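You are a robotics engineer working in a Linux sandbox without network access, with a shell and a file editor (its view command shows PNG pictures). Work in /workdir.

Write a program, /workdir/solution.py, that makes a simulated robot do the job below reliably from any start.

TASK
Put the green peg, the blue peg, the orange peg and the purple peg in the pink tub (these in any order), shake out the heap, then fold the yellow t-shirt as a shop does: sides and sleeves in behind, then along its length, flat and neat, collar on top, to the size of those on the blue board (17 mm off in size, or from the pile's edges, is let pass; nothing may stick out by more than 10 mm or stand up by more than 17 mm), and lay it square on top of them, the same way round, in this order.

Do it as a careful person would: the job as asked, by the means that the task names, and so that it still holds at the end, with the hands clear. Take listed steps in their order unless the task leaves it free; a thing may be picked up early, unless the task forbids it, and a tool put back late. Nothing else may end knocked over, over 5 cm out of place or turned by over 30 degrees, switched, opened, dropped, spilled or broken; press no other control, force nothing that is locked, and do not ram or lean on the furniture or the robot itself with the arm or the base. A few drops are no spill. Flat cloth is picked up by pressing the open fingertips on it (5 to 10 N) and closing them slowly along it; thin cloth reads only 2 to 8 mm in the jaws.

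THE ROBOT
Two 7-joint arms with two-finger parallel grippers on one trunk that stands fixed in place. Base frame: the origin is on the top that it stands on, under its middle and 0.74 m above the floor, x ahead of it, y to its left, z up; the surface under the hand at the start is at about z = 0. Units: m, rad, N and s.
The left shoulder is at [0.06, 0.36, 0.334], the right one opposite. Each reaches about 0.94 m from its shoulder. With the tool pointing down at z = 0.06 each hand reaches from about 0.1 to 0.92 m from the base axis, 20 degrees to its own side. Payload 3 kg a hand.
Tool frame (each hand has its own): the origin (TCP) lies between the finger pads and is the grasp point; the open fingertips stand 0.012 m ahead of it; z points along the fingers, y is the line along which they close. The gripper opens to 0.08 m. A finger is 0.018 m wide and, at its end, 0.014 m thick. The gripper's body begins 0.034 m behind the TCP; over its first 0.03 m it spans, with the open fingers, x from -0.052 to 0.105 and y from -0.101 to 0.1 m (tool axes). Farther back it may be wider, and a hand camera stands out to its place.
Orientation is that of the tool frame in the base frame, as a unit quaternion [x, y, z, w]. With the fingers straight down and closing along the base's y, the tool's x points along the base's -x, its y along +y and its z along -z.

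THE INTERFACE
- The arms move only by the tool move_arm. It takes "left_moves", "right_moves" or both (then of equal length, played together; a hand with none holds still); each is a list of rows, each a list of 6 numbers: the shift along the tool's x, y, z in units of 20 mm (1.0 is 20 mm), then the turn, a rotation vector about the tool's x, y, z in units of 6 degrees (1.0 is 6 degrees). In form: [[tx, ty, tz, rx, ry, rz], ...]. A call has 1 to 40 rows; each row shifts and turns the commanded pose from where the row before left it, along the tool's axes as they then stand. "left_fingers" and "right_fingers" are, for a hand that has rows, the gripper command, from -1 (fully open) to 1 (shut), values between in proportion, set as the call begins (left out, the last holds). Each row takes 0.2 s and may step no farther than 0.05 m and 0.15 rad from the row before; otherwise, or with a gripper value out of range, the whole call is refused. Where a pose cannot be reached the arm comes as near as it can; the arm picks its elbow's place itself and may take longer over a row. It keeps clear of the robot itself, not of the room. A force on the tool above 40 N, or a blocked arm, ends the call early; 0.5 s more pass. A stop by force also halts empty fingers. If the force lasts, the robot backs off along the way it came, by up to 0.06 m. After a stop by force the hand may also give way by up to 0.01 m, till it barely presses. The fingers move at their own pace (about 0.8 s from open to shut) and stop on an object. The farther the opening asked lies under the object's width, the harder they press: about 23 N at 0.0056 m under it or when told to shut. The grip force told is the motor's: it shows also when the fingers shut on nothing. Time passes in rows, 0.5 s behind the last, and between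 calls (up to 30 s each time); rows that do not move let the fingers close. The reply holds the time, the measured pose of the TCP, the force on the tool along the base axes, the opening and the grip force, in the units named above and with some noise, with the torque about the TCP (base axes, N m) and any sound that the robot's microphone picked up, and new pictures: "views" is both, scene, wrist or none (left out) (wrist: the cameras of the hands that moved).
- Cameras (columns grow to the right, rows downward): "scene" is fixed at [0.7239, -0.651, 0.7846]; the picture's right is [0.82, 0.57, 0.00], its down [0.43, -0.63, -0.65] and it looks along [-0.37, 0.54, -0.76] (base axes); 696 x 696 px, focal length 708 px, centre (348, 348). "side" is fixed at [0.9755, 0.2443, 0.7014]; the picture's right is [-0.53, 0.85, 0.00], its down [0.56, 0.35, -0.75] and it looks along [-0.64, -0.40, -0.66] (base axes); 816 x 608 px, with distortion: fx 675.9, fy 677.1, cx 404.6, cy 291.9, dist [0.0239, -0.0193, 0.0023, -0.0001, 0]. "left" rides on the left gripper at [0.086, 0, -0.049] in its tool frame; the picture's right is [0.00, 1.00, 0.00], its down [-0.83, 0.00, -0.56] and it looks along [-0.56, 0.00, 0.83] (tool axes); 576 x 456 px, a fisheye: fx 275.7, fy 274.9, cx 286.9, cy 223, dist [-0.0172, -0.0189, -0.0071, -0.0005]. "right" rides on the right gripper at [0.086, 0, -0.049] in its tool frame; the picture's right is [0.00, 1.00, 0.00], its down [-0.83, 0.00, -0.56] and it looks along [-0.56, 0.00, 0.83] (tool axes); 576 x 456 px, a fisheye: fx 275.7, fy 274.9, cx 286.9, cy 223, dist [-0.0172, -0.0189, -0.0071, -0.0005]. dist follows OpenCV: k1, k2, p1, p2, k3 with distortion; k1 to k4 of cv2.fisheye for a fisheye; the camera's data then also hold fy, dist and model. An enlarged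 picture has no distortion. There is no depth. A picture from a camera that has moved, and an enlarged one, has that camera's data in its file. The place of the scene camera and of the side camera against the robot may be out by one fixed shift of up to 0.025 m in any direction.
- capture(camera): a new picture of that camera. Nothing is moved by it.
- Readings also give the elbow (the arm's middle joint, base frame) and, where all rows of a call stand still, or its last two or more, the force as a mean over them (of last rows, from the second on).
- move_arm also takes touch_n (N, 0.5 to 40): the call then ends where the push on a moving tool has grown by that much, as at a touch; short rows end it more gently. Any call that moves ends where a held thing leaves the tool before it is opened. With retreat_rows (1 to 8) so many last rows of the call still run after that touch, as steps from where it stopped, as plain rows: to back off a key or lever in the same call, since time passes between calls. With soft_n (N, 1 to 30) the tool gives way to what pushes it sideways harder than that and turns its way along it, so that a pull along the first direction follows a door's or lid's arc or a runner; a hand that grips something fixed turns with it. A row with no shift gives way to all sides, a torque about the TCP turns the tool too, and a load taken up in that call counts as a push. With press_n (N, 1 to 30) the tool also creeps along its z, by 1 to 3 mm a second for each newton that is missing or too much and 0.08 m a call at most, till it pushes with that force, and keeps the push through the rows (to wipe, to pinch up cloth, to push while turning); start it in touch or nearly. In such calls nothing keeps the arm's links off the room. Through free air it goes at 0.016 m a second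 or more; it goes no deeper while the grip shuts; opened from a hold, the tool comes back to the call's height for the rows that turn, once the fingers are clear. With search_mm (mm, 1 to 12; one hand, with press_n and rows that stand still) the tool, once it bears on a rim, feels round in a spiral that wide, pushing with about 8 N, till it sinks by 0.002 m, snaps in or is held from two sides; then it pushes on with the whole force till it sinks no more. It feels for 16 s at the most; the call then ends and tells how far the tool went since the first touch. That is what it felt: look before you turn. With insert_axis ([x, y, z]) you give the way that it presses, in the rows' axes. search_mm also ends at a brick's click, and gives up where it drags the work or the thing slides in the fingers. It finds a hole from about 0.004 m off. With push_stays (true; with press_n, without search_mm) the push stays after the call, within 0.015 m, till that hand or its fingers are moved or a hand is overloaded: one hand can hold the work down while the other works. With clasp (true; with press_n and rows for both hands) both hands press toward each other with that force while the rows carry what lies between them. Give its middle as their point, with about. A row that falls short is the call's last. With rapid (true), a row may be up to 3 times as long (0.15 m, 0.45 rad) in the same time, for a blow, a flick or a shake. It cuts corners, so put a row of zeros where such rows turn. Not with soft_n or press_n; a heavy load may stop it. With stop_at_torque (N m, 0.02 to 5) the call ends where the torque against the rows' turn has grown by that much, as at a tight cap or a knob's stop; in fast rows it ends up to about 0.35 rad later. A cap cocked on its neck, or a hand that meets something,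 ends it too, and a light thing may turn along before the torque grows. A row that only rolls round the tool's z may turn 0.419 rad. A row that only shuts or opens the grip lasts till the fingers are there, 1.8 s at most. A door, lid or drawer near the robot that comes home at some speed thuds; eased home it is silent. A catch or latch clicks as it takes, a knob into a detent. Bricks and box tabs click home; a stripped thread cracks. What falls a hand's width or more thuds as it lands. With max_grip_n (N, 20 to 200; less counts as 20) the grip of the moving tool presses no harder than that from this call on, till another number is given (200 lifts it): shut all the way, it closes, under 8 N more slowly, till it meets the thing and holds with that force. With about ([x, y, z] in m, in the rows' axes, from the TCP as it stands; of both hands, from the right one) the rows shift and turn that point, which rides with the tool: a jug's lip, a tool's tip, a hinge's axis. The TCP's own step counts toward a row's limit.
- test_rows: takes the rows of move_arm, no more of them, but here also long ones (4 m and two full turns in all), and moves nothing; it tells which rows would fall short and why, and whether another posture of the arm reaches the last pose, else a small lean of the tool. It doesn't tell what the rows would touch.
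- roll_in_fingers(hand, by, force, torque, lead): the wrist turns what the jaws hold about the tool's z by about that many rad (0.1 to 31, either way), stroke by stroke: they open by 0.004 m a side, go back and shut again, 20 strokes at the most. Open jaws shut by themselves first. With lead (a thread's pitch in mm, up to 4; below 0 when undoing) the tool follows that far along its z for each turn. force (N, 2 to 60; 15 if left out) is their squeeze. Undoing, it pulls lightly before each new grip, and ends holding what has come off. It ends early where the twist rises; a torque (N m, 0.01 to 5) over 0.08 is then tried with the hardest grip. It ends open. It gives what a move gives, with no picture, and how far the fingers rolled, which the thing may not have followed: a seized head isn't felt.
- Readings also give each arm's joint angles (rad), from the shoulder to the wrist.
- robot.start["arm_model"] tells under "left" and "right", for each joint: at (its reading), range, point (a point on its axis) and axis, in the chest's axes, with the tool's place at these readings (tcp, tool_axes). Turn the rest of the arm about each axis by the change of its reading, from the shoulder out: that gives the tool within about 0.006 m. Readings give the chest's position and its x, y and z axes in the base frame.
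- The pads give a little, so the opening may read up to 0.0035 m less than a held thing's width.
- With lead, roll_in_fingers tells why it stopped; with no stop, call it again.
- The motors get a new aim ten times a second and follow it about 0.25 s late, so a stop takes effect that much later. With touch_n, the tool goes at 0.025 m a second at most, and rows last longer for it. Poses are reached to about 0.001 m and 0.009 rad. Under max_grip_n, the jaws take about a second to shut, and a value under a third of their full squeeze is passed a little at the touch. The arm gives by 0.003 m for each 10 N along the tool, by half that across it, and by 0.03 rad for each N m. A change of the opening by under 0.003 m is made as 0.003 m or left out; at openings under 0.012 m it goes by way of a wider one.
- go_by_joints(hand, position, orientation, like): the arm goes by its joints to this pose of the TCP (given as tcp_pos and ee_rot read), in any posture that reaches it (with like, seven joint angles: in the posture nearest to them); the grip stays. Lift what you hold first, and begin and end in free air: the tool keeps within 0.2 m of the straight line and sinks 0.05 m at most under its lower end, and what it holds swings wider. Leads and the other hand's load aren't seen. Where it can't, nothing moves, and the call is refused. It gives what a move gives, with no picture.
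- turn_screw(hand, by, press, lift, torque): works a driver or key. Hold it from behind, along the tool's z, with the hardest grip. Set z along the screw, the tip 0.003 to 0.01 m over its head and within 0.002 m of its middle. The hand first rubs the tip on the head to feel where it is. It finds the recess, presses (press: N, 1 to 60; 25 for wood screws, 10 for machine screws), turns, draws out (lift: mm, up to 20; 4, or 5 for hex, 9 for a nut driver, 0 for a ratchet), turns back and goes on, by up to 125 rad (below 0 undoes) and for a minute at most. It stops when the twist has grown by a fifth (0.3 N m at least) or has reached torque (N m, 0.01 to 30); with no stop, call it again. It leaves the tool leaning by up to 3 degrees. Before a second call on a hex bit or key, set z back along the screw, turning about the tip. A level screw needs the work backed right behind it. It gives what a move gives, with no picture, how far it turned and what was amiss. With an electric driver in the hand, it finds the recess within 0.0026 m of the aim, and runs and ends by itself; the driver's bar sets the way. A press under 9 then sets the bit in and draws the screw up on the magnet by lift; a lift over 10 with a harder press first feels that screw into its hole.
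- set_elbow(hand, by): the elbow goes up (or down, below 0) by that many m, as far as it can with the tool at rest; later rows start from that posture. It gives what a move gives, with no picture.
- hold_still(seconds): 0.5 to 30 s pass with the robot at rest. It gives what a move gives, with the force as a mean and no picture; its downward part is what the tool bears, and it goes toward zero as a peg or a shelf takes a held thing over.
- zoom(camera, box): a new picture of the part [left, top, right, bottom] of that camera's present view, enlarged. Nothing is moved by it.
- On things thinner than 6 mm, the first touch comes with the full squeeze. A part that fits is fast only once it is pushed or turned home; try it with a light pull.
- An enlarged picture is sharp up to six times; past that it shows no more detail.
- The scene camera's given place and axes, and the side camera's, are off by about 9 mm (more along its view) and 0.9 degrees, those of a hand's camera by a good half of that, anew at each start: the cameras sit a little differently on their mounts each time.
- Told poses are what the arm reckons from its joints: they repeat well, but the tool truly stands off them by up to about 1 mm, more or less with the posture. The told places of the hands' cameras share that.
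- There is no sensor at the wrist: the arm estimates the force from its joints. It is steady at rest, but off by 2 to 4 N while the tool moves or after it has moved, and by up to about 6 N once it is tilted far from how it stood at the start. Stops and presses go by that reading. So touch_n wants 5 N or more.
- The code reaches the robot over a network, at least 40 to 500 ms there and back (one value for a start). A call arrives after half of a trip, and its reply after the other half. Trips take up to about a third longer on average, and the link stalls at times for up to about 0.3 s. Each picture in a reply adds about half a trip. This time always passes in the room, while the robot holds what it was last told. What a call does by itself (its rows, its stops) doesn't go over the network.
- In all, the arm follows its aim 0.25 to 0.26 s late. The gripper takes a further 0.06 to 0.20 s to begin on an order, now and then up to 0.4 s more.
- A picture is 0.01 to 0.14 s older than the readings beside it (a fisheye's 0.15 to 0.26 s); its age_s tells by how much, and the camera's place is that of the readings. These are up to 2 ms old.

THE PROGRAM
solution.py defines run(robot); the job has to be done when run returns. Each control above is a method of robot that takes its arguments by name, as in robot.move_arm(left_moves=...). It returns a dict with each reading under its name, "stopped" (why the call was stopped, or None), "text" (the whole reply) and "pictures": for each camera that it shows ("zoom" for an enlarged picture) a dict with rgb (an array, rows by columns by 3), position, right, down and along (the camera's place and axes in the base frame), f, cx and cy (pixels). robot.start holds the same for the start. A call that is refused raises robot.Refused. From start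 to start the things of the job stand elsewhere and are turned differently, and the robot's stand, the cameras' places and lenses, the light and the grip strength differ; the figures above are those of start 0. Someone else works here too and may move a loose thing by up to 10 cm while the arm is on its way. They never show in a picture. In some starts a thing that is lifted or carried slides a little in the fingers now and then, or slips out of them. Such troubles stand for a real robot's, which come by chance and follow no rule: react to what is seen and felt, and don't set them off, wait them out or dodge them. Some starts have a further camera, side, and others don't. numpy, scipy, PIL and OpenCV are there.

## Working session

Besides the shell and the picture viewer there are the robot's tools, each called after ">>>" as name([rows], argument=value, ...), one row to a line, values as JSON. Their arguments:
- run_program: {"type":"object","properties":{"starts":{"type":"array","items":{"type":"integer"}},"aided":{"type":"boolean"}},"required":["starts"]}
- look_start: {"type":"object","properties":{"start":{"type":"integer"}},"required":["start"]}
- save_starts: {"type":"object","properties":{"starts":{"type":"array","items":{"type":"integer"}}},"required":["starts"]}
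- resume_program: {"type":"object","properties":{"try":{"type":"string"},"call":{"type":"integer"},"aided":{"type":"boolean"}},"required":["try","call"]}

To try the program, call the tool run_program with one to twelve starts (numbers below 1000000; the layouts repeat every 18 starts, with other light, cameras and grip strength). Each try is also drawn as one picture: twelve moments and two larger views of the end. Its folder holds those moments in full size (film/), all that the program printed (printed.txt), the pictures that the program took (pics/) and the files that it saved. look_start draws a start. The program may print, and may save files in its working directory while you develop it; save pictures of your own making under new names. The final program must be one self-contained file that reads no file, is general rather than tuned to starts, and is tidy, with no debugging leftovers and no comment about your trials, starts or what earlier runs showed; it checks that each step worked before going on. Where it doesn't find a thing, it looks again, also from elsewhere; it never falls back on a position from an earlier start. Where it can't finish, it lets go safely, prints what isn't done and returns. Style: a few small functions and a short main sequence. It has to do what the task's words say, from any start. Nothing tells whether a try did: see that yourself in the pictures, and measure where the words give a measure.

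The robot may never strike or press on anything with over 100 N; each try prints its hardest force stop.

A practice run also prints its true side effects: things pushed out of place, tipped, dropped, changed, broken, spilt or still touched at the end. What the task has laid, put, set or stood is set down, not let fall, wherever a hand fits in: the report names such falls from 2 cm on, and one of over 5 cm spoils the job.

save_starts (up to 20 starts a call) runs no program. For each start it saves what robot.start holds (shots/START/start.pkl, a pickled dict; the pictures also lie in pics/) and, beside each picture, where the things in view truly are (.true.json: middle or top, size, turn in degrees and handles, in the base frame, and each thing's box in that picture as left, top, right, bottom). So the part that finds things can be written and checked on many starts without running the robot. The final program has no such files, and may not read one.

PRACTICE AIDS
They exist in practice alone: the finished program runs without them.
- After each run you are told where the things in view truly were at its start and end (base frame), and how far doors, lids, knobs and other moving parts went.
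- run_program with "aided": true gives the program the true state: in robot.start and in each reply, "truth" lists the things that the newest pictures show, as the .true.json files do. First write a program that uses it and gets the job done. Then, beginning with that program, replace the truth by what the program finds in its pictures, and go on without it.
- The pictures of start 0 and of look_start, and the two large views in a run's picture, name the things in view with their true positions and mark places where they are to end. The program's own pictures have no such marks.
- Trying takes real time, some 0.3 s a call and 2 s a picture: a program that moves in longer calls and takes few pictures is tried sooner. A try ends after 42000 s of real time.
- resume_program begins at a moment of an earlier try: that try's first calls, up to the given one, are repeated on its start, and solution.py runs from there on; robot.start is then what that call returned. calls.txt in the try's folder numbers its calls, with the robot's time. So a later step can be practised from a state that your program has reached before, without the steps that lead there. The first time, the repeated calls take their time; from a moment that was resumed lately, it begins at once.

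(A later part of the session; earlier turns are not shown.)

```bash
cd /workdir; cat solution.py | sed -n 520,1020p
```

```text
        self.add(inside(TABLE, pile.middle, pile.size + 0.03, pile.yaw), 0.008)
        self.add(inside(TABLE, pile.middle, pile.size, pile.yaw), pile.top)

    def add(self, mask, top):
        """Enter a thing of some height, with a steep slope round it."""
        if mask.any():
            self.height = np.maximum(self.height, top - 0.009 * ndimage.distance_transform_edt(~mask))

    @staticmethod
    def read(layer, points):
        return ndimage.map_coordinates(layer, np.moveaxis(points[..., :2] - TABLE[0, 0], -1, 0) / 0.003, order=1, mode="nearest")

    def headroom(self, poses):
        """How far a gripper stays over what is under it."""
        points = on_tool(poses, UNDERSIDE)
        return (points[..., 2] - self.read(self.height, points)).min(1)


def find_tub(views, grid=TABLE):
    """The tub's middle and the bearing of a side."""
    for blob in blobs(opened(closed(covered(views, grid, 0.03, "pink"), 2), 4), 500)[:1]:
        near = grid_about(grid[blob].mean(0), 0.13)
        layers = [view.shows(near, z, "pink") for view in views for z in (0.012, 0.052)]
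        outlines = [blobs(opened(closed(layer == 1, 2), 3), 1500)[:1]
                    for layer in layers if not np.isnan(layer[norm(near - near[65, 65]) < 0.08]).any()]
        outlines = [hull(found[0]) for found in outlines if found]
        if outlines:
            body = np.mean(outlines, 0) > 0.8
            if body.any():
                middle, size, yaw = box_round(near[body])
                if 0.085 < size[1] and size[0] < 0.135:
                    return middle, yaw
    return None


class Pile:
    """The folded shirts: middle, size (length, width), top, and the bearing from collar to fold."""

    top = 0.052

    def __init__(self, views, before=None):
        rim = covered(views, TABLE, 0.008, "board")
        boards = [box_round(TABLE[blob & rim]) for gap in (5, 25) for blob in blobs(grown(rim, gap), 300)]
        boards = [board for board in boards if 0.24 < board[1][0] < 0.32 and 0.2 < board[1][1] < 0.27]
        if before:  # the yellow shirt, once it is on top, may hide the board
            tops = [TABLE[blob].mean(0) for blob in blobs(covered(views, TABLE, 0.06, "yellow"), 2500)]
            boards += [(top, before.size + 0.025, before.yaw) for top in tops if norm(top - before.middle) < 0.1]
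        if not boards:
            raise Trouble("the blue board isn't in sight")
        middle, size, yaw = boards[0]
        grid = grid_about(middle, size / 2 + 0.01, yaw)
        views = [view for view in views if not np.isnan(view.shows(grid, 0.04, "table")).any()]
        if not views:
            raise Trouble("the pile isn't in full view")
        view = min(views, key=lambda view: norm(view.mount()[0][:2] - middle))
        shirts = blobs(opened(view.shows(grid, 0.04, "table", "board") == 0, 5))[0]
        spread = grid[shirts] @ heading(np.array([yaw, yaw + 90])).T
        low, high = np.percentile(spread, [0.3, 99.7], 0)
        self.middle, self.size = (low + high) / 2 @ heading(np.array([yaw, yaw + 90])), high - low
        face = view.sample(view.grey, grid_about(self.middle, self.size / 2 * [0.8, 0.6], yaw), 0.048)
        seams = np.nan_to_num(cv2.GaussianBlur(face, (0, 0), 1) - cv2.GaussianBlur(face, (0, 0), 4)) ** 2
        first, last = seams[:len(seams) // 3].mean(), seams[-len(seams) // 3:].mean()
        self.yaw = wrap(near(yaw, before.yaw) if before else yaw if first > last else yaw + 180)
        # The outline leaves out the collar's points and the rounding of the sides.
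        self.middle, self.size = self.middle - 0.0055 * heading(self.yaw), self.size + [0.012, 0.008]

    def quarter(self, vector):
        """Which of the pile's four directions, counted from its own bearing, is nearest to a vector."""
        return int(np.round((bearing(vector) - self.yaw) / 90))

    def in_reach(self):
        """Its middle, or else the nearest place along one of its axes where both hands can work on it."""
        toward = max((SHOULDER[hand][:2] - self.middle for hand in HANDS), key=norm)
        way = heading(self.yaw + 90 * self.quarter(toward))
        return self.middle + way * max(norm(toward) - BOTH_HANDS, 0) / (way @ unit(toward))


# ---------------------------------------------------------------- the workplace

Plan = namedtuple("Plan", "ways lack cost")
SURVEY = [{"left": ((0.36, 0.22, 0.70), 0, 18), "right": ((0.36, -0.30, 0.70), 0, 18)},
          {"left": ((0.42, 0.52, 0.50), 20, 22), "right": ((0.46, 0.00, 0.36), 30, 15)},
          {"left": ((0.46, 0.02, 0.36), -30, 15), "right": ((0.33, -0.46, 0.45), -20, 22)},
          {"left": ((0.62, 0.12, 0.42), -180, 20), "right": ((0.46, -0.50, 0.42), 90, 18)},
          {"left": ((0.44, 0.40, 0.45), -90, 12), "right": ((0.66, -0.16, 0.42), 180, 20)}]


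def margins(table, paths, folded=FOLDED):
    """For each step of the hands' paths, how far it is from each thing that limits it."""
    limits = [(arms_apart(paths) - 0.008) / 3 if len(paths) == 2 else shoulder_margin(*paths, *paths.values())]
    for hand, poses in paths.items():
        limits += [reach_margin(hand, poses, folded), body_margin(poses), table.headroom(poses)]
    return np.stack(limits, -1)


def crease_dip(poses, pinch):
    """How steeply the crease that a leaning hand has pinched hangs down away from it."""
    x, z = heading(pinch[4]) * np.sign(pinch[4])
    return -np.degrees(np.arcsin(rotation(poses).apply([x, 0, z])[:, 2]))


def tilted(table, ways, grasps, spare=0.005, folded=FOLDED, dips=()):
    """Tilt the waypoints as little and as smoothly as lets the arms reach them and keep clear.

    Grasps tells, by waypoint, how firmly its yaw, pitch and roll are held; dips, how steeply the left crease should hang."""
    poses = np.stack(list(ways.values()), 1)
    count, size = len(poses), 3 * len(ways)
    blend = np.array([np.interp(np.arange(0, count - 0.9, 0.5), range(count), row) for row in np.eye(count)]).T
    samples = np.einsum("sn,nhk->shk", blend, poses)
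    held = np.tile([0.06, 0.025, 0.025], (count, len(ways)))
    for index, firmness in grasps.items():
        held[index] = np.ravel([np.broadcast_to(value, len(ways)) for value in firmness], "F")
    smooth = np.diff(np.eye(count), axis=0) * 0.004 / (0.015 + norm(np.diff(poses[:, 0, :3], axis=0)))[:, None]
    stiffness = np.vstack([np.diag(held.ravel()), np.kron(smooth, np.eye(size))])

    def lacks(tilts, probes=np.zeros((1, size))):
        probed = np.tile(samples, (len(probes), 1, 1))
        probed[..., 3:] += (blend @ tilts.reshape(count, size) + probes[:, None]).reshape(len(probed), -1, 3)
        paths = dict(zip(ways, probed.swapaxes(0, 1)))
        short = 1000 * (spare - margins(table, paths, folded))
        if dips:
            short = np.c_[short, 0.5 * (np.tile(blend @ dips, len(probes)) - crease_dip(paths["left"], ways["left"][1]))]
        return short.clip(0).reshape(len(probes), len(blend), -1)

    def slopes(tilts):
        probed = lacks(tilts, 0.2 * np.eye(size + 1, size))
        return np.vstack([np.einsum("vsk,sn->sknv", (probed[:-1] - probed[-1]) / 0.2, blend).reshape(-1, tilts.size), stiffness])

    fit = least_squares(lambda tilts: np.r_[lacks(tilts).ravel(), stiffness @ tilts], np.zeros(count * size), slopes,
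                        x_scale=15, ftol=1e-3, max_nfev=60)
    poses[..., 3:] += fit.x.reshape(count, -1, 3)
    lack = lacks(fit.x)[..., :-1 if dips else None].max() / 1000 - spare
    ways = dict(zip(ways, poses.swapaxes(0, 1)))
    between = min(body_margin(path).min() for path in interpolate(ways, 0.02).values())
    return Plan(ways, max(lack, -between - 0.005, 0), fit.cost)


def fitted(table, ways, grasps, **limits):
    """Plans, the best first, for either way round of each hand on waypoints that fix only the line of closing."""
    turned = {}
    for hand, way in ways.items():
        both = [np.array(way), np.array(way) * [1, 1, 1, 1, -1, -1] + [0, 0, 0, 180, 0, 0]]
        both = [way - [0, 0, 0, 360 * np.round(wrist_turn(hand, way).mean() / 360), 0, 0] for way in both]
        turns = [abs(wrist_turn(hand, way)).max() for way in both]
        turned[hand] = [both[i] for i in np.argsort(turns) if turns[i] <= max(175, min(turns))]
    plans = [tilted(table, dict(zip(ways, choice)), grasps, **limits) for choice in itertools.product(*turned.values())]
    return sorted(plans, key=lambda plan: round(plan.cost))


def either_hand(table, way, grasps):
    """Plans for one hand or the other, the one with the most to spare first."""
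    return sorted((plan for hand in HANDS for plan in fitted(table, {hand: way}, grasps)), key=lambda plan: (
        round(plan.cost), -min(reach_margin(hand, poses).min() for hand, poses in plan.ways.items())))


class Work:
    """The arms, the cameras, and what is known of the table."""

    def __init__(self, robot):
        self.robot, self.arms, self.eyes = robot, Arms(robot), Eyes()
        self.pile, self.pushed_from, self.shortfalls = None, None, 0

    @property
    def table(self):
        return self.arms.table

    def survey(self, stations):
        """Pictures from both hands at each station."""
        views = []
        for station in stations:
            self.arms.travel({hand: camera_at(hand, *place) for hand, place in station.items()}, views="wrist")
            views += [self.eyes.view(self.arms.state, hand) for hand in HANDS]
        return views

    def go(self, goals, **options):
        """Take these hands to their goals, and the other one out of the way."""
        arms = self.arms
        try:
            arms.travel({**PARK, **goals}, **options)
        except OutOfReach:
            for hand in HANDS:
                arms.rise(hand, 0.25)
                if arms.pose(hand)[2] > 0.2:
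                    arms.untwist(hand, PARK[hand])
            arms.travel({**PARK, **goals}, **options)

    def look(self, middle, half=0.3, z=0.5):
        """An enlarged picture from over a place."""
        stands = [(hand, camera_at(hand, np.r_[middle + 0.03 * heading(yaw), z], yaw))
                  for hand in sorted(HANDS, key=lambda hand: abs(norm(middle - SHOULDER[hand][:2]) - 0.45))
                  for yaw in bearing(middle - SHOULDER[hand][:2]) + np.array([0, -30, 30, -60, 60, -90, 90])]
        stands.sort(key=lambda stand: -margins(self.table, {
            hand: pose[None] for hand, pose in [*PARK.items(), stand]}).min().clip(None, 0.02))
        for hand, pose in stands[:4]:
            with suppress(OutOfReach):
                self.go({hand: pose}, views="wrist")
                break
        else:
            raise OutOfReach("no camera gets over the place")
        view = self.eyes.view(self.arms.state, hand)
        rim = view.pixels(np.c_[middle + half * heading(np.arange(0, 360, 15)), np.zeros(24)])
        rim = rim[rim[:, 0] > -99].clip(0, view.grey.shape[::-1])
        box = [*np.floor(rim.min(0)).astype(int).tolist(), *np.ceil(rim.max(0)).astype(int).tolist()]
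        view = View(self.eyes, hand, self.robot.zoom(camera=hand, box=box)["pictures"]["zoom"], view.tool)
        for hand in filter(self.arms.twisted, HANDS):
            self.arms.untwist(hand, PARK[hand])
        return view

    def let_go(self):
        """Set what the hands hold down on a free place near by, open them, and raise them."""
        arms = self.arms
        held = {hand: arms.pose(hand) for hand in HANDS if arms.holds(hand)}
        with suppress(Trouble):
            if held and self.table and min(pose[2] for pose in held.values()) > 0.035:
                room = self.table.room * (norm(TABLE) > 0.35)
                middle, free = np.mean(list(held.values()), 0), TABLE[room > 0.7 * room.max()]
                shift, z = free[np.argmin(norm(free - middle[:2]))] - middle[:2], max(middle[2], TRAVEL_Z)
                over = {hand: pose_at(pose[:2] + shift, z, *pose[3:]) for hand, pose in held.items()}
                arms.follow({hand: [raised(held[hand], z), pose, raised(pose, 0.05)] for hand, pose in over.items()})
                arms.follow({hand: [raised(pose, 0.021)] for hand, pose in over.items()}, touch_n=8)
        for hand in held:
            with suppress(Trouble):
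                arms.follow({hand: [arms.pose(hand)] * 3}, opening=0.035)
        for hand in HANDS:
            with suppress(Trouble):
                arms.rise(hand, TRAVEL_Z)

    def ready(self, plan, opening):
        """Go to a plan's beginning; gives how far the arms would fall short from there."""
        try:
            self.go({hand: way[0] for hand, way in plan.ways.items()}, opening=opening)
        except Trouble:
            return 1
        self.arms.raise_elbows(plan.ways)
        return self.arms.shortfall(plan.ways)

    def approach(self, plans, opening, leeway=0.002):
        """Go to the beginning of the first plan that has room and is in reach, else of the nearest miss; gives its ways."""
        tight, tried = [], []
        for plan in plans:
            if plan.lack > leeway:
                tight.append(plan)
            elif len(tried) < 6:
                tried.append((self.ready(plan, opening), plan))
                if tried[-1][0] < 0.004:
                    return plan.ways
        for plan in sorted((plan for plan in tight if plan.lack < 0.025), key=lambda plan: plan.lack)[:3]:
            tried.append((self.ready(plan, opening), plan))
            if tried[-1][0] < 0.004:
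                return plan.ways
        shortfall, plan = min(tried, key=lambda entry: entry[0], default=(1, None))
        if shortfall > 0.03 or plan is not tried[-1][1] and self.ready(plan, opening) > 0.03:
            raise Trouble("there is no room for the hands")
        return plan.ways


# ---------------------------------------------------------------- the pegs

PEGS = ("green", "blue", "orange", "purple")


def sightings_of(views, colour):
    """The sightings (view, middle, bearing) of a peg at the place that most views agree on."""
    found = [(view, *peg) for view in views for peg in pegs_in(view, colour, TABLE)]
    groups = [[other for other in found if norm(other[1] - one[1]) < 0.03] for one in reversed(found)]
    return max(groups, key=len, default=[])


def loose_pegs(views):
    """Middle and bearing of each peg on the table, from the nearest view."""
    seen = {colour: sightings_of(views, colour) for colour in PEGS}
    return {colour: min(found, key=lambda s: norm(s[0].mount()[0][:2] - s[1]))[1:] for colour, found in seen.items() if found}


def peg_way(work, peg, tub, slot):
    """The hand that does it best, and its way: over the peg, at it, up, high over the tub, and just over it."""
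    (middle, along), (centre, side) = peg, tub
    across = side + 45 + 90 * (slot // 2)
    place, plans = centre + heading(across) * (0.016, -0.016)[slot % 2], []
    for yaw in sorted(along + (across - 90 - along) % 180 - np.array([0, 180]), key=lambda yaw: abs(yaw - along)):
        way = [pose_at(middle, z, along) for z in (0.09, 0.018, 0.11)] + [pose_at(place, z, yaw) for z in (0.26, 0.078)]
        plans += either_hand(work.table, way, {0: (2, 0.04, 0.05), 1: (2, 0.04, 0.1), 4: (2, 0.04, 0.2)})
        if plans[0].cost < 0.5:
            break
    (hand, way), = min(plans, key=lambda plan: round(plan.cost)).ways.items()
    way[1, 2] += 0.025 * abs(np.sin(np.radians(way[1, 5])))
    return hand, way


def close_look(view, colour, peg):
    """Where a peg lies in a view from close by; glare may leave only its shape to go by."""
    found = pegs_in(view, colour, grid_about(peg[0], 0.17))
    if not found and not np.nanmean(view.shows(grid_about(peg[0], [0.028, 0.006], peg[1]), PEG_Z, "table")) < 0.5:
        raise Trouble(f"the {colour} peg has gone from its place")
    return found[0] if found else peg


def take_peg(work, colour, peg, tub, slot):
    """Look at a peg from close by and pick it up; gives the hand and its way."""
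    arms = work.arms
    for _ in range(3):
        hand, way = peg_way(work, peg, tub, slot)
        work.go({hand: way[0]}, opening=0.04, views="wrist")
        seen = close_look(work.eyes.view(arms.state, hand), colour, peg)
        shift, turn, peg = seen[0] - peg[0], near(seen[1], peg[1]) - peg[1], seen
        if norm(shift) < 0.012 and abs(turn) < 15:
            break
    else:
        raise Trouble(f"the {colour} peg doesn't lie still")
    way[:3] += [*shift, 0, turn, 0, 0]
    arms.follow({hand: [way[0], raised(way[1], 0.04)]})
    arms.follow({hand: [way[1]]}, touch_n=10)
    if arms.pose(hand)[2] > way[1, 2] + 0.006:
        raise Trouble(f"something is in the way of the {colour} peg")
    arms.shut([hand])
    if not 0.012 < arms.opening(hand) < 0.024:
        raise Trouble(f"the {colour} peg isn't in the fingers")
    return hand, way


def tub_under(work, hand, way, tub):
    """Follow a way to over the tub and look at it, from higher up if it isn't there."""
    for lead in (way, [raised(way[-1], 0.45)]):
        work.arms.follow({hand: [*lead, lead[-1]]}, views="wrist")
        seen = find_tub([work.eyes.view(work.arms.state, hand)], grid_about(tub[0], 0.25))
        if seen:
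            return seen[0], tub[1] + wrap(4 * (seen[1] - tub[1])) / 4
    raise Trouble("the tub has gone from its place")


def put_peg(work, colour, peg, tub, slot):
    """Move one peg into the tub; gives where the tub was seen."""
    arms = work.arms
    hand, way = take_peg(work, colour, peg, tub, slot)
    seen = tub_under(work, hand, way[2:4], tub)
    over = way[4] + [*(seen[0] - tub[0]), 0, seen[1] - tub[1], 0, 0]
    work.table.add(inside(TABLE, seen[0], 0.12, seen[1]), 0.057)
    arms.follow({hand: [raised(over, 0.12), over]})
    if arms.opening(hand) < 0.012:
        raise Trouble(f"the {colour} peg has slipped out")
    arms.play(interpolate({hand: [arms.pose(hand), raised(over, (0.03, 0.042)[slot // 2])]}), touch_n=8)
    if arms.pose(hand)[2] > 0.06:
        raise Trouble("the tub has gone from its place")
    arms.play(interpolate({hand: [arms.pose(hand)] * 5 + [raised(over, 0.12)]}), opening=arms.opening(hand) + 0.008)
    return seen


def put_pegs_away(work):
    """Put the pegs in the tub; gives the last views of the table, and the pegs that are not in."""
    views = work.survey(SURVEY)
    work.eyes.calibrate([(view, colour, middle) for colour in PEGS for view, middle, _ in sightings_of(views, colour)])
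    placed, loose, order = set(), loose_pegs(views), list(PEGS)
    for _ in range(7):
        work.arms.table, tub = Table(views), find_tub(views)
        for colour in [colour for colour in order if colour in loose and tub]:
            try:
                tub = put_peg(work, colour, loose[colour], tub, len(placed))
                placed.add(colour)
            except Trouble as trouble:
                print(f"Looking again: {trouble}.")
                order.sort(key=colour.__eq__)
                work.let_go()
                break
        views = work.survey(SURVEY[2::-1] if len(placed) == len(PEGS) else SURVEY[::-1])
        loose = loose_pegs(views)
        placed -= set(loose)
        if not loose and tub:
            break
    return views, [colour for colour in PEGS if colour not in placed]


# ---------------------------------------------------------------- seeing the shirt

class Outline:
    """The shirt as it lies, measured along an axis from collar to hem and across it to the left."""

    def __init__(self, view, middle, yaw, z=0.005):
        grid = grid_about(middle, 0.34, yaw)
        yellow = view.shows(grid, z, "yellow")
        found = blobs(opened(yellow == 1, 1), 1500)
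        if not found:
            raise Trouble("the shirt isn't in sight")
        cloth = ndimage.binary_fill_holes(closed(found[0], 3))
        rim = grown(np.pad(cloth, 2), 2)
        self.whole = not np.isnan(np.pad(yellow, 2, constant_values=np.nan)[rim]).any()
        self.front_up = (opened(view.shows(grid, z, "blue", "board") == 1, 1) & cloth).sum() * CELL ** 2 > 0.001
        self.points = grid[cloth]
        self.middle = self.points.mean(0)
        self.turn_to(yaw)

    def turn_to(self, yaw):
        self.yaw, self.axes = yaw, heading(np.array([yaw, yaw + 90]))
        self.along, self.across = self.axes @ self.points.T

    def place(self, along, across):
        return np.array([along, across]) @ self.axes

    def ends(self, across, width=0.012):
        """Where the cloth begins and ends along the axis, on a line beside it."""
        band = self.along[abs(self.across - across) < width / 2]
        if len(band) == 0:
            raise Trouble("the shirt isn't as it was laid")
        return np.array([band.min(), band.max()])

    def sides(self, first, last):
        """The right and left edges at each centimetre between two distances from the hem."""
        hem = np.percentile(self.along, 99.5)
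        bands = [self.across[abs(hem - self.along - station) < 0.003] for station in np.arange(first, last, 0.01)]
        if min(map(len, bands)) == 0:
            raise Trouble("the shirt isn't as it was laid")
        return np.array([[band.min(), band.max()] for band in bands])

    def square_up(self, first, last, weights=(0.5, 0.5)):
        """Turn the axis along the side edges between two distances from the hem; gives the edges."""
        for _ in range(2):
            edge = self.sides(first, last) @ weights
            self.turn_to(self.yaw - np.degrees(np.arctan(np.polyfit(np.arange(len(edge)) * 0.01, edge, 1)[0])))
        return np.median(self.sides(first, last), 0)

    def hem(self, yaw):
        """The right and left corners of a square end that faces about toward yaw, or None."""
        for _ in range(3):
            right, left = (self.points[np.argmax(self.points @ heading(yaw + turn))] for turn in (-45, 45))
            span, yaw = norm(left - right), bearing(left - right) - 90
        along, across = heading(np.array([yaw, yaw + 90])) @ (self.points - (left + right) / 2).T
        end = (along > -0.07) & (along < -0.01)
        filled = (end & (abs(across) < span / 2 - 0.01)).sum() * CELL ** 2 / (0.06 * (span - 0.02))
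        square = filled > 0.9 and along.max() < 0.025 and abs(across[end]).max() < span / 2 + 0.03
        return (right, left) if square and 0.14 < span < 0.345 else None

    def tip(self, yaw, radius=0.035):
        """The middle of the cloth round its farthest point in a direction."""
        farthest = self.points[np.argmax(self.points @ heading(yaw))]
        return self.points[norm(self.points - farthest) < radius].mean(0)

    def long_axis(self):
        """The bearing of the shirt's long axis, toward the left arm."""
        yaw = bearing(np.linalg.eigh(np.cov(self.points.T))[1][:, 1])
        return near(yaw, bearing(SHOULDER["left"][:2] - self.middle) + 10)


def see_shirt(work, middle, yaw):
    """The shirt's outline from right over it; looks all over the table if it isn't near the middle given."""
    for _ in range(4):
        try:
            shirt = Outline(work.look(middle), middle, yaw)
            if shirt.whole and norm(shirt.middle - middle) < 0.12:
                return shirt
            middle = shirt.middle
        except Trouble:
            middle = shirt_place(work.survey(SURVEY[2::-1]))
    raise Trouble("the shirt isn't in full view")


def see_pile(work):
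    """Measure the pile anew from right over it, or from higher up if it has left that picture."""
    for half, z in ((0.2, 0.42), (0.33, 0.52)):
        with suppress(Trouble):
            work.pile = Pile([work.look(work.pile.middle, half, z)], work.pile)
            work.table.set_pile(work.pile)
            return work.pile
    raise Trouble("the pile has gone from its place")


def find_pile(work, views):
    """Find the pile and map the table round it; gives the views that showed it."""
    for _ in range(3):
        try:
            work.pile = Pile([work.look(Pile(views).middle, 0.2, 0.42)])
            work.arms.table = Table(views, work.pile)
            return views
        except Trouble as trouble:
            print(f"Looking again: {trouble}.")
            views = work.survey(SURVEY[::-1])
    raise Trouble("the pile of folded shirts wasn't found")


def shirt_place(views):
    found = blobs(covered(views, TABLE, 0.02, "yellow"), 1000)
    if not found:
        raise Trouble("the shirt isn't in sight")
    return TABLE[found[0]].mean(0)


# ---------------------------------------------------------------- handling cloth

PINCH_Z = 0.0125
PINCH = {1: (2, 0.04, 20)}
ALL_LAYERS, WITH_SIDES = 0.0029, 0.0045  # the least opening on the shirt's front and back, and with its sides under them


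def check_hold(arms, hands):
    if not all(arms.holds(hand) and arms.opening(hand) < 0.03 for hand in hands):
        raise Trouble("the cloth isn't in the fingers")


def pinching(point, yaw, pitch=0.0, roll=0.0):
    """Waypoints over a point of the cloth and on it."""
    return [pose_at(point, z, yaw, pitch, roll) for z in (0.1, PINCH_Z)]
```

```bash
cd /workdir; cat solution.py | sed -n 1020,1460p
```

```text
def tip_rise(pose):
    """How much higher a pitched hand must be for its fingertips to go no deeper than an upright one's."""
    return heading(abs(pose[4])) @ [0.012, 0.009] - 0.012


def nip(arms, poses, gap, thickness):
    """Press the open fingertips on the cloth and shut them; again, wider and harder, if layers are missed."""
    for hand, pose in poses.items():
        stiffer = np.interp(norm(pose[:2] - SHOULDER[hand][:2]), [0.3, 0.5], [0.001, 0])
        pose[2] += tip_rise(pose) + stiffer
    arms.follow({hand: [raised(pose, pose[2] + rise) for rise in (0.03, 0.012, 0.005, 0.002, 0)] for hand, pose in poses.items()})
    arms.shut(poses, max_grip_n=25)
    for more in (1, 2):
        thin = {hand: pose for hand, pose in poses.items() if arms.opening(hand) < thickness}
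        if thin:
            arms.follow({hand: [pose] * 4 + [raised(pose, pose[2] - 0.001 * more)]
                         for hand, pose in thin.items()}, opening=gap + 0.008 * more)
            arms.shut(thin, max_grip_n=25)
    check_hold(arms, poses)


def pinch(work, plans, gap, thickness=0.0006):
    """Pinch the cloth as the first fit plan begins; gives the rest of its ways."""
    ways = work.approach(plans, gap)
    nip(work.arms, {hand: way[1].copy() for hand, way in ways.items()}, gap, thickness)
    return part(ways, 2)


def leaning(yaw, toward, lean):
    """Yaw, pitch and roll of a hand whose body leans toward a bearing."""
    return np.r_[yaw, lean * heading(yaw - toward)]


def laying(end, travel, drop, yaw, z, lean=25.0, stroke=0.045):
    """Waypoints that lay cloth which hangs by drop so that the fingers finish at end, stroke it, and rise."""
    way = [pose_at(end - heading(travel) * (h - z), h, yaw) for h in np.linspace(drop, 0.06, 3 if drop > 0.2 else 2)]
    beyond, tilt = end + stroke * heading(travel), leaning(yaw, travel, lean)
    return way + [pose_at(end, z, *tilt), pose_at(beyond, z, *tilt), pose_at(beyond, 0.12, yaw)]


def lay_down(arms, ways, opening=0.016, step=0.04):
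    """Follow the ways to the third last waypoint, open there, and stroke the held edge flat on the way out."""
    arms.follow(part(ways, 0, -2), step)
    arms.follow({hand: [way[-3]] * 2 + [*np.linspace(way[-3], way[-2], 5), way[-2] + [0, 0, 0.03, 0, 0, 0], way[-1]]
                 for hand, way in ways.items()}, opening=opening)


def shake(arms, yaw):
    """Flick what hangs between the hands to and fro."""
    offsets = [np.r_[out * heading(yaw), up, 0, 0, 0] for out, up in
               ((0.055, 0.045), (-0.045, 0), (0.055, 0.045), (-0.045, 0), (0.035, 0.04), (0, 0), (0, 0))]
    arms.play({hand: arms.pose(hand) + offsets for hand in HANDS}, rapid=True)
    check_hold(arms, HANDS)


# ---------------------------------------------------------------- shaking out

Site = namedtuple("Site", "hem yaw middle")
# A t-shirt's rough outline, from the middle of its hem, and where the hands will work on it.
SHIRT = np.array([[along, side * across] for side in (1, -1) for along, across in
                  [(0, 0), (0, 0.08), (0, 0.156), (-0.06, 0.156), (-0.12, 0.156), (-0.18, 0.156), (-0.27, 0.2),
                   (-0.33, 0.2), (-0.39, 0.125), (-0.44, 0.055), (-0.15, 0.06), (-0.3, 0.08)]])
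STANCES = [((-0.44, 0.14, 0.5), (-0.44, -0.14, 0.5)), ((0, 0.14, 0.02), (0, -0.14, 0.02)),
           ((0, 0.09, 0.02), (-0.395, 0.09, 0.02)), ((0, -0.09, 0.02), (-0.395, -0.09, 0.02))]


def choose_site(table):
    """The place with the most room for the flat shirt, in reach of both hands."""
    hems, best = TABLE[::3, ::3][table.room[::3, ::3] > 0.01], []
    for yaw in range(-10, 91, 5):
        axes = heading(np.array([yaw, yaw + 90]))
        score = table.read(table.room, hems[:, None] + SHIRT @ axes).min(1).clip(None, 0.06)
        top = np.argsort(-score)[:400]
        for stance in STANCES:
            poses = {hand: np.c_[hems[top] + place[:2] @ axes, np.tile([place[2], 0, 0, 0], (len(top), 1))]
                     for hand, place in zip(HANDS, np.array(stance))}
            for hand, pose in poses.items():
                pose[:, 3] = bearing(pose[:, :2] - SHOULDER[hand][:2]) + WRIST_MIDDLE[hand]
                score[top] = np.min([score[top], reach_margin(hand, pose) + 0.03, norm(pose[:, :2]) - 0.15], 0)
            score[top] = np.minimum(score[top], arms_apart(poses) + 0.03)
        best.append((score[top].max(), yaw, hems[top[score[top].argmax()]]))
    _, yaw, hem = max(best, key=lambda entry: entry[0])
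    return Site(hem, yaw, hem - 0.22 * heading(yaw))


def pull_out(work, heap, site):
    """Draw the heap's end toward the left hand; gives where the heap's middle then lies."""
    yaw = heap.long_axis()
    tip, tail = heap.tip(yaw), heap.tip(yaw + 180)
    ends = grid_about(tip, 0.3, cell=0.01).reshape(-1, 2)
    ends = ends[(abs(norm(ends - tip) - 0.24) < 0.02) & (norm(ends - tail) > min(0.35, norm(tip - tail) + 0.2))]
    score = [norm(ends) - 0.2, *(work.table.read(work.table.room, tip + (ends - tip) * share) - 0.05 for share in (0.5, 0.75, 1))]
    for hand in HANDS:
        out = norm(ends - SHOULDER[hand][:2])
        score += [0.76 - out, out - 0.27]
    end = ends[np.argmax(np.min(score, 0))]
    drawn = yaw + wrap(bearing(end - heap.middle) - yaw)
    way = [*pinching(tip, yaw), pose_at(tip, 0.06, yaw), pose_at((tip + end) / 2, 0.12, (yaw + drawn) / 2),
           *laying(end, drawn, 0.06, drawn, 0.024, 0, 0.03)[1:]]
    lay_down(work.arms, pinch(work, either_hand(work.table, way, PINCH), 0.05), 0.04)
    return (end + tail) / 2


def two_ends(shirt):
    """For each hand, the end of the shirt on its side."""
    return {hand: shirt.tip(shirt.long_axis() + 90 - 90 * side) for hand, side in SIDES.items()}


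def spread(work, drawn, site):
    """Lift the shirt by its two ends, stretch it, shake it, and lay it down toward the robot."""
    arms, ways, (along, across) = work.arms, {}, heading(np.array([site.yaw, site.yaw + 90]))
    start, yaw = site.yaw + 90 + wrap(drawn.long_axis() - site.yaw - 90), site.yaw + 90
    for (hand, side), tip in zip(SIDES.items(), two_ends(drawn).values()):
        held = site.hem - 0.13 * along + side * 0.165 * across
        ways[hand] = [*pinching(tip, start), pose_at(tip, 0.2, start),
                      pose_at(0.7 * tip + 0.3 * held, 0.42, 0.7 * start + 0.3 * yaw), pose_at(held, 0.42 - 0.015 * side, yaw),
                      *(pose_at(site.hem + out * along + side * wide * across, z, yaw) for out, wide, z in
                        ((0, 0.23, 0.33 - 0.015 * side), (-0.17, 0.21, 0.17), (-0.33, 0.17, 0.04), (-0.33, 0.17, 0.04), (-0.33, 0.17, 0.13)))]
    ways = pinch(work, fitted(work.table, ways, PINCH), 0.05)
    arms.follow(part(ways, 0, 3))
    check_hold(arms, HANDS)
    arms.follow({hand: [way[2] + np.r_[SIDES[hand] * 0.05 * across, 0, 0, 0, 0]] for hand, way in ways.items()})
    arms.follow({hand: [way[2] + np.r_[SIDES[hand] * 0.085 * across, 0, 0, 0, 0]] for hand, way in ways.items()}, step=0.01, touch_n=5)
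    span = (arms.pose("left") - arms.pose("right"))[:2] @ across - 0.015
    for hand, way in ways.items():
        out = SIDES[hand] * (way[2:, :2] - site.hem) @ across
        way[2:, :2] += np.outer(SIDES[hand] * (np.minimum(np.r_[span, out[1:]], span / 2) - out), across)
    arms.follow(part(ways, 2, 3))
    shake(arms, site.yaw)
    lay_down(arms, part(ways, 3), 0.05)
    return site.middle + 0.03 * along


def lay_flat(work, shirt, site):
    """Lift the shirt by its hem's corners, shake it, and lay it out with the collar toward the robot."""
    arms, ways, grips = work.arms, {}, {}
    right, left = shirt.hem(site.yaw)
    shirt.turn_to(site.yaw + wrap(bearing(left - right) - 90 - site.yaw))
    for (hand, side), corner in zip(SIDES.items(), (left, right)):
        across = corner @ shirt.axes[1] - side * 0.016
        grips[hand] = shirt.place(shirt.ends(across)[1] - 0.005, across)
    span, along = norm(grips["left"] - grips["right"]) - 0.003, heading(site.yaw)
    for hand, side in SIDES.items():
        end = site.hem + side * heading(site.yaw + 90) * span / 2 - 0.026 * along
        ways[hand] = [*pinching(grips[hand], shirt.yaw + 90), pose_at(grips[hand] - 0.12 * shirt.axes[0], 0.25, shirt.yaw + 90),
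                      pose_at(end - 0.3 * along, 0.5, site.yaw + 90), *laying(end, site.yaw, 0.47, site.yaw + 90, 0.023)]
    ways = pinch(work, fitted(work.table, ways, PINCH), 0.045)
    arms.follow(part(ways, 0, 2))
    shake(arms, site.yaw)
    lay_down(arms, part(ways, 2))
    return site.middle


# ---------------------------------------------------------------- folding

def side_plans(table, shirt, side, at_hem, at_shoulder, beyond):
    """Plans that lift the shirt on a line along it, so that its side hangs, and lay it back with the side underneath.

    The line is laid a little beyond where it lay, which draws the body taut."""
    grips = {"left": shirt.place(shirt.ends(at_hem)[1] - 0.014, at_hem),
             "right": shirt.place(shirt.ends(at_shoulder)[0] + 0.02, at_shoulder)}
    out = side * shirt.axes[1]
    return fitted(table, {hand: [*pinching(grip, shirt.yaw), pose_at(grip - 0.015 * out, 0.06, shirt.yaw),
                                 *laying(grip + beyond * out, shirt.yaw + 90 * side, 0.16, shirt.yaw, 0.026)]
                          for hand, grip in grips.items()}, PINCH)


def fold_first_side(work, shirt, site):
    """Fold the side that has more room, and draw the shirt that way if the other side needs it."""
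    middle, half, options = shirt.square_up(0.03, 0.2).mean(), work.pile.size[1] / 2 - 0.0185, []
    for shift, side in itertools.product((0, 0.015, 0.03), (1, -1)):
        first = side_plans(work.table, shirt, side, middle + side * (half - 0.006), middle + side * half, 0.014 + shift)
        moved = copy.copy(shirt)
        moved.points = shirt.points + side * (shift + 0.015) * shirt.axes[1]
        moved.turn_to(shirt.yaw)
        line = middle + side * (shift + 0.008 - half)
        options.append((max(first[0].lack, side_plans(work.table, moved, -side, line, line, 0)[0].lack), first))
        if options[-1][0] < 0.002:
            break
    lay_down(work.arms, pinch(work, min(options, key=lambda option: round(option[0], 3))[1], 0.05, ALL_LAYERS))
    return shirt.middle


def fold_second_side(work, shirt, site):
    """Fold the side whose sleeve still shows, to the width of the pile."""
    body, chest = np.median(shirt.sides(0.03, 0.2), 0), shirt.sides(0.27, 0.35)
    side = 1 if chest[:, 1].max() - body[1] > body[0] - chest[:, 0].min() else -1
    done = (1 - side) // 2
    shirt.square_up(0.01, 0.39, np.eye(2)[done])
    at_hem, at_shoulder = (np.median(shirt.sides(first, first + 0.06)[:, done]) for first in (0.02, 0.33))
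    width = work.pile.size[1] - 0.019
    plans = side_plans(work.table, shirt, side, at_hem + side * (width - 0.004), at_shoulder + side * width, 0)
    lay_down(work.arms, pinch(work, plans, 0.05, ALL_LAYERS))
    return shirt.middle


# Where the fingertips go along the pile and how high over it, and the share of the hands' twist that is left there.
LAY = [(-0.095, 0.245, 1), (-0.095, 0.205, 1), (-0.0507, 0.155, 1), (-0.0063, 0.105, 0.6), (0.037, 0.055, 0.3),
       (0.076, 0.021, 0), (0.116, 0.021, 0), (0.116, 0.11, 0)]
STACK = {1: ((2, 0.06), (1, 0.03), (20, 0.03)), 4: ((0.3, 2), (0.03, 0.2), (0.3, 20)), 6: (0.2, (0.03, 0.2), 0.05),
         **dict.fromkeys(range(7, 12), (0.2, (0.3, 0.1), 0.04)), 12: (0.2, (0.2, 0.1), 0.04), 13: (0.2, (0.1, 0.05), 0.04)}
INSETS = [0.029, -0.052]  # how far to the left of the strip's right and left edges the hands pinch
DIPS = [-90] * 6 + [27] * 5 + [24, 10, 3, -5, -90, -90]


def stack_way(hand, strip, pile, grip, across, lean, twist, roll=0):
    """One hand's waypoints: it pinches the strip in its turn, twists outward, and lays it so far across the pile."""
    side, hang, aside = SIDES[hand], lean + twist, grip - 0.23 * strip.axes[1]
    start = {"left": [(grip, 0.1, lean), (grip, PINCH_Z, lean), *[(grip, 0.022, 10)] * 3, (grip, 0.06, 10)],
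             "right": [*[(aside, 0.16, lean)] * 3, (grip, 0.1, lean), (grip, PINCH_Z, lean), (grip, 0.06, lean + 7)]}[hand]
    poses = [pose_at(point, z, strip.yaw - 90 * side, -tilt) for point, z, tilt in [*start, (grip, 0.2, hang)]]
    # The unlike grips turn the cloth a little to the left, so the hands draw it taut and lay it turned to the right.
    yaw, (out, behind) = strip.yaw + wrap(pile.yaw - strip.yaw) - 4.5, {"left": (0.022, 0), "right": (0.007, 0.005)}[hand]
    tips = [pose_at(grip + out * strip.axes[1], pile.top + LAY[0][1], strip.yaw - 90 * side, -hang, -side * roll / 2)]
    for along, z, share in LAY:
        place = pile.middle + [along - behind * (1 - share), across + out] @ heading(np.array([yaw, yaw + 90]))
        tilt = share * np.array([twist, roll]) + (1 - share) * np.array([18, 25])
        tips.append(pose_at(place, pile.top + z, yaw - 90 * side, -lean - tilt[0], -side * tilt[1]))
    tips = np.array([tips[0], np.mean(tips[:2], 0), *tips[1:]])
    tips[:, :3] -= rotation(tips).apply([0, 0, 1]) * [0.02, 0.02, 0.012]
    return [*poses, *tips]


def stack_plans(table, strip, pile):
    """Plans that lift the strip on the line of its last fold and lay it on the pile, the hem's half underneath.

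    The sides stay tucked in only if each hand twists outward after its pinch. Over the pile the left hand has to lean
    inward, away from its arm's base, so it pinches first and leaning farther in still."""
    strip.square_up(0.03, 0.38)
    line = np.percentile(strip.along, 0.02) + pile.size[0] - 0.002
    from_hem = np.percentile(strip.along, 99.5) - line
    right, left = np.median(strip.sides(from_hem - 0.02, from_hem + 0.02), 0) + INSETS
    middle = np.median(strip.sides(from_hem, from_hem + 0.17).mean(1))
    choices = [{"left": stack_way("left", strip, pile, strip.place(line, left), left - middle, -45, 35, roll),
                "right": stack_way("right", strip, pile, strip.place(line, right), right - middle, lean, twist)}
               for roll, (lean, twist) in itertools.product((30, -30), ((24, 36), (42, 32)))]
    for folded in (0.203, 0.215, FOLDED):
        plans = [plan for ways in choices for plan in fitted(table, ways, STACK, spare=0.002, folded=folded, dips=DIPS)]
        yield from sorted(plans, key=lambda plan: (plan.lack > 0.008, plan.cost + abs(plan.ways["right"][4, 4])))[:2]


def shove(work, goal):
    """Push the board by its edge, along the axis that points nearest to a place for the pile.

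    The fingertips graze the table and lean only a little, or they would wedge on the edge."""
    arms, pile = work.arms, work.pile
    hand, quarter = min(HANDS, key=lambda hand: norm(pile.middle - SHOULDER[hand][:2])), pile.quarter(goal - pile.middle)
    travel = pile.yaw + 90 * quarter
    ahead = heading(travel)
    touch, far = pile.middle - (work.pushed_from.size[quarter % 2] / 2 + 0.028) * ahead, (goal - pile.middle) @ ahead
    way = [unwound(hand, pose_at(touch + out * ahead, z, travel + 180, 20))
           for out, z in ((-0.025, 0.13), (-0.025, 0.03), (-0.025, 0.017), (-0.012, 0.0148), (far, 0.0152))]
    work.go({hand: way[0]}, opening=0.08)
    arms.follow({hand: way[1:2]})
    with suppress(Trouble):
        arms.play(interpolate({hand: [arms.pose(hand), *way[2:]]}, 0.012))
    pile.middle = pile.middle + max((arms.pose(hand)[:2] - touch) @ ahead, 0) * ahead
    back = arms.pose(hand) - np.r_[0.025 * ahead, 0, 0, 0, 0]
    arms.play(interpolate({hand: [arms.pose(hand), back, raised(back, 0.1)]}, 0.025))
    work.table.set_pile(pile)


def push_pile(work, goal):
    for _ in range(3):
        shove(work, goal)
        if norm(see_pile(work).middle - goal) < 0.02:
            return
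    raise Trouble("the board doesn't go where it is pushed")


def put_pile_back(work):
    if work.pushed_from:
        if norm(see_pile(work).middle - work.pushed_from.middle) > 0.015:
            push_pile(work, work.pushed_from.middle)
        work.pushed_from = None


def stack(work, strip, site):
    """Fold the strip along its length onto the pile; a board that is out of reach is pushed nearer first."""
    arms, pile, gap = work.arms, see_pile(work), 0.055
    if norm(pile.in_reach() - pile.middle) > 0.015:
        work.pushed_from = copy.copy(pile)
        push_pile(work, pile.in_reach())
    plans = itertools.islice(stack_plans(work.table, strip, work.pile), work.shortfalls % 4, None)
    ways = work.approach(plans, gap, 0.008)
    nip(arms, {"left": ways["left"][1].copy()}, gap, WITH_SIDES)
    ways["left"][3] = ways["left"][4]
    arms.follow(part(ways, 2, 4))
    nip(arms, {"right": ways["right"][4].copy()}, gap, WITH_SIDES)
    arms.follow(part(ways, 5, 7), step=0.025)
    arms.carry(part(ways, 7, 10))
    check_hold(arms, HANDS)
    lay_down(arms, part(ways, 10), 0.02, 0.025)
    return work.pile.middle


def pat_plans(table, pile, leftmost):
    """Plans that dab the shirt's middle from its right edge so far to the left, and its folded end on the way back."""
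    row = np.linspace(-0.066, leftmost, 4)
    spots = np.c_[np.repeat([-0.005, 0.045], 4), np.r_[row, row[::-1]]]
    dabs = [pose_at(pile.middle + spot, pile.top + rise, pile.yaw + 90)
            for spot in spots @ heading(np.array([pile.yaw, pile.yaw + 90])) for rise in (0.06, 0.018, 0.018, 0.06)]
    way = [raised(dabs[0], TRAVEL_Z), *dabs, raised(dabs[-1], TRAVEL_Z)]
    return either_hand(table, way, {index: (0.2, 0.05, 2) for index, pose in enumerate(way) if pose[2] < pile.top + 0.02})


def pat(work):
    """Press the shirt on the pile flat with the open fingertips, as far to the left as there is room."""
    arms, pile = work.arms, work.pile
    work.table.add(inside(TABLE, pile.middle, pile.size, pile.yaw), pile.top + 0.01)
    plans = [plan for leftmost in (0.066, 0.055, 0.044) for plan in pat_plans(work.table, pile, leftmost)]
    plans = iter(sorted(plans, key=lambda plan: plan.cost > 20))
    for _ in range(2):
        (hand, way), = work.approach(plans, 0.08).items()
        with suppress(Trouble):
            return arms.follow({hand: [raised(pose, pose[2] + tip_rise(pose)) for pose in way[1:]]}, step=0.03)
        arms.rise(hand, TRAVEL_Z)
    raise Trouble("the shirt isn't pressed flat")


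def ease_plans(table, start, end, yaw, z):
    """Plans that slide the fingertips between two places, side by side or as nearly so as there is room for."""
    stops = ((start, TRAVEL_Z), (start, z + 0.02), (start, z), (end, z), (end, z + 0.03), (end, TRAVEL_Z))
    plans = [(plan.cost + abs(turn) / 3, plan) for turn in (0, -25, 25, -50, 50) for plan in either_hand(
        table, [pose_at(point, height, yaw + turn) for point, height in stops], dict.fromkeys((2, 3), (2, 0.1, 2)))]
    return [plan for _, plan in sorted(plans, key=lambda entry: round(entry[0]))]


def ease(work, shirt, slide):
    """Press the open fingertips lightly on the shirt's chest and slide it over the pile, so far along and across."""
    start = shirt.place(shirt.along.min() + 0.075, np.median(shirt.across[shirt.along < shirt.along.min() + 0.1]))
    plans = ease_plans(work.table, start, start + slide @ shirt.axes, shirt.yaw, work.pile.top + 0.0185)
    (hand, way), = work.approach(plans, 0.08).items()
    way[:, 2] += tip_rise(way[2])
    work.arms.follow({hand: [way[1], *np.linspace(way[1], way[2], 5), *np.linspace(way[2], way[3], 7), *way[3:]]}, step=0.03)


def square_on_pile(work):
    """Pat the laid shirt flat and slide it true, as far as that helps; gives what is still amiss with it."""
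    pile = work.pile
    for eased in range(3):
        pat(work)
        shirt = Outline(work.look(pile.middle, 0.2, 0.42), pile.middle, pile.yaw, pile.top + 0.016)
        edges = np.percentile([shirt.along, shirt.across], [0.02, 99.98], 1) - shirt.axes @ pile.middle
        off = edges - np.outer([-0.5, 0.5], pile.size)
        error = np.array([off[:, 0] @ [0.8, 0.2] + 0.003, off[:, 1].mean()])
        if norm(error) < (0.008, 0.01, np.inf)[eased]:
            break
        try:
            ease(work, shirt, (-1.7 * error).clip(-0.035, 0.035))  # the shirt follows the fingers only part of the way
        except Trouble as trouble:
            print(f"Looking again: {trouble}.")
    size, shift = abs(off[1] - off[0]).max(), abs(off).max()
    return [text for text, amiss in ((f"the shirt is {1000 * size:.0f} mm off the size of the others", size > 0.017),
                                     (f"the shirt lies {1000 * shift:.0f} mm off the pile's edges", shift > 0.017),
                                     ("the shirt's front isn't on top", not shirt.front_up)) if amiss]


ROUNDS = 12


def next_step(shirt, site):
    """What the shirt needs next, going by how it lies."""
    hem = shirt.hem(site.yaw)
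    if hem and shirt.front_up and abs(wrap(bearing(hem[1] - hem[0]) - 90 - site.yaw)) < 25:
        length, width = np.ptp(shirt.along), np.ptp(shirt.square_up(0.03, 0.17))
        for shortest, narrowest, widest, step in ((0.415, 0.29, 0.34, fold_first_side), (0.415, 0.215, 0.28, fold_second_side),
                                                  (0.415, 0.15, 0.215, stack)):
            if 0 < length - shortest < 0.075 and narrowest < width <= widest:
                return step
    if hem and norm(hem[1] - hem[0]) > 0.265:
        return lay_flat
    ends = two_ends(shirt)
    in_reach = all(norm(end - SHOULDER[hand][:2]) < 0.82 for hand, end in ends.items())
    return spread if in_reach and norm(ends["left"] - ends["right"]) > 0.27 else pull_out


def fold_shirt(work, views):
    """Look at the shirt and do what it needs next, till it is on the pile."""
    middle = shirt_place(find_pile(work, views))
    site = choose_site(work.table)
    for _ in range(ROUNDS):
        try:
            shirt = see_shirt(work, middle, site.yaw)
            if norm(shirt.middle - work.pile.middle) < 0.04:
                return
            step = next_step(shirt, site)
            middle, work.shortfalls = step(work, shirt, site), 0
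            if step is stack:
                return
        except Trouble as trouble:
            print(f"Looking again: {trouble}.")
            work.shortfalls += isinstance(trouble, OutOfReach)
            work.let_go()
            put_pile_back(work)
    raise Trouble("the shirt isn't folded and on the pile")


def run(robot):
    work, undone = Work(robot), []
    try:
        views, left_out = put_pegs_away(work)
        undone += [f"the {colour} peg isn't in the tub" for colour in left_out]
        fold_shirt(work, views)
        undone += square_on_pile(work)
    except (Trouble, robot.Refused) as trouble:
        undone.append(f"the job was broken off: {trouble}")
        work.let_go()
    try:
        put_pile_back(work)
        work.go({})
    except (Trouble, robot.Refused) as trouble:
        undone.append(f"the table isn't left in order: {trouble}")
        work.let_go()
    print("Not done: " + "; ".join(undone) + "." if undone else "Done.")


# ---- dev: logging
import os, sys, time, pickle, traceback
START = int(os.getcwd().split('start')[-1]) if 'start' in os.getcwd() else 0
LOG = open('log.txt', 'w'); T0 = time.time(); DEV = dict(n=0, shots=True)
def log(*a): print(*a, file=LOG, flush=True)
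def stack_names(): return '/'.join([f.name for f in traceback.extract_stack() if f.filename == __file__ or 'solution' in f.filename][2:-2][-4:])
def shirt_truth(r):
    for t in r.get('truth') or []:
        if t['name'] == 'yellow t-shirt': return {k: v for k, v in t.items() if k not in ('name', 'box')}
def names_now(): return [f.name for f in traceback.extract_stack()]
class Spy:
    def __init__(s, robot): s.r, s.start, s.Refused = robot, robot.start, robot.Refused
    def __getattr__(s, name):
        def call(**k):
            DEV['n'] += 1; where = stack_names()
            if time.time() - T0 > DEV.get("limit", 7800) or DEV['n'] > 320: raise TimeoutError('watchdog')
            if DEV['shots'] and name == 'move_arm' and k.get('views') == 'none' and (('max_grip_n' in k or len(k.get('left_moves', [])) > 8) and 'stack' in names_now() and 'go' not in names_now() or DEV.pop('snap', 0)): k['views'] = 'both'
            try: r = getattr(s.r, name)(**k)
            except s.Refused as e: log(DEV['n'], name, where, 'REFUSED', e); raise
            line = f"{DEV['n']} {name} {where} t={r.get('time')} real={time.time() - T0:.0f} {r.get('stopped') or ''}"
            for h in HANDS:
                if h + '_moves' in k and name == 'move_arm':
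                    e = (Rotation.from_quat(r[h + '_ee_rot']) * DOWN.inv()).as_euler('ZYX', degrees=True).round().astype(int).tolist()
```

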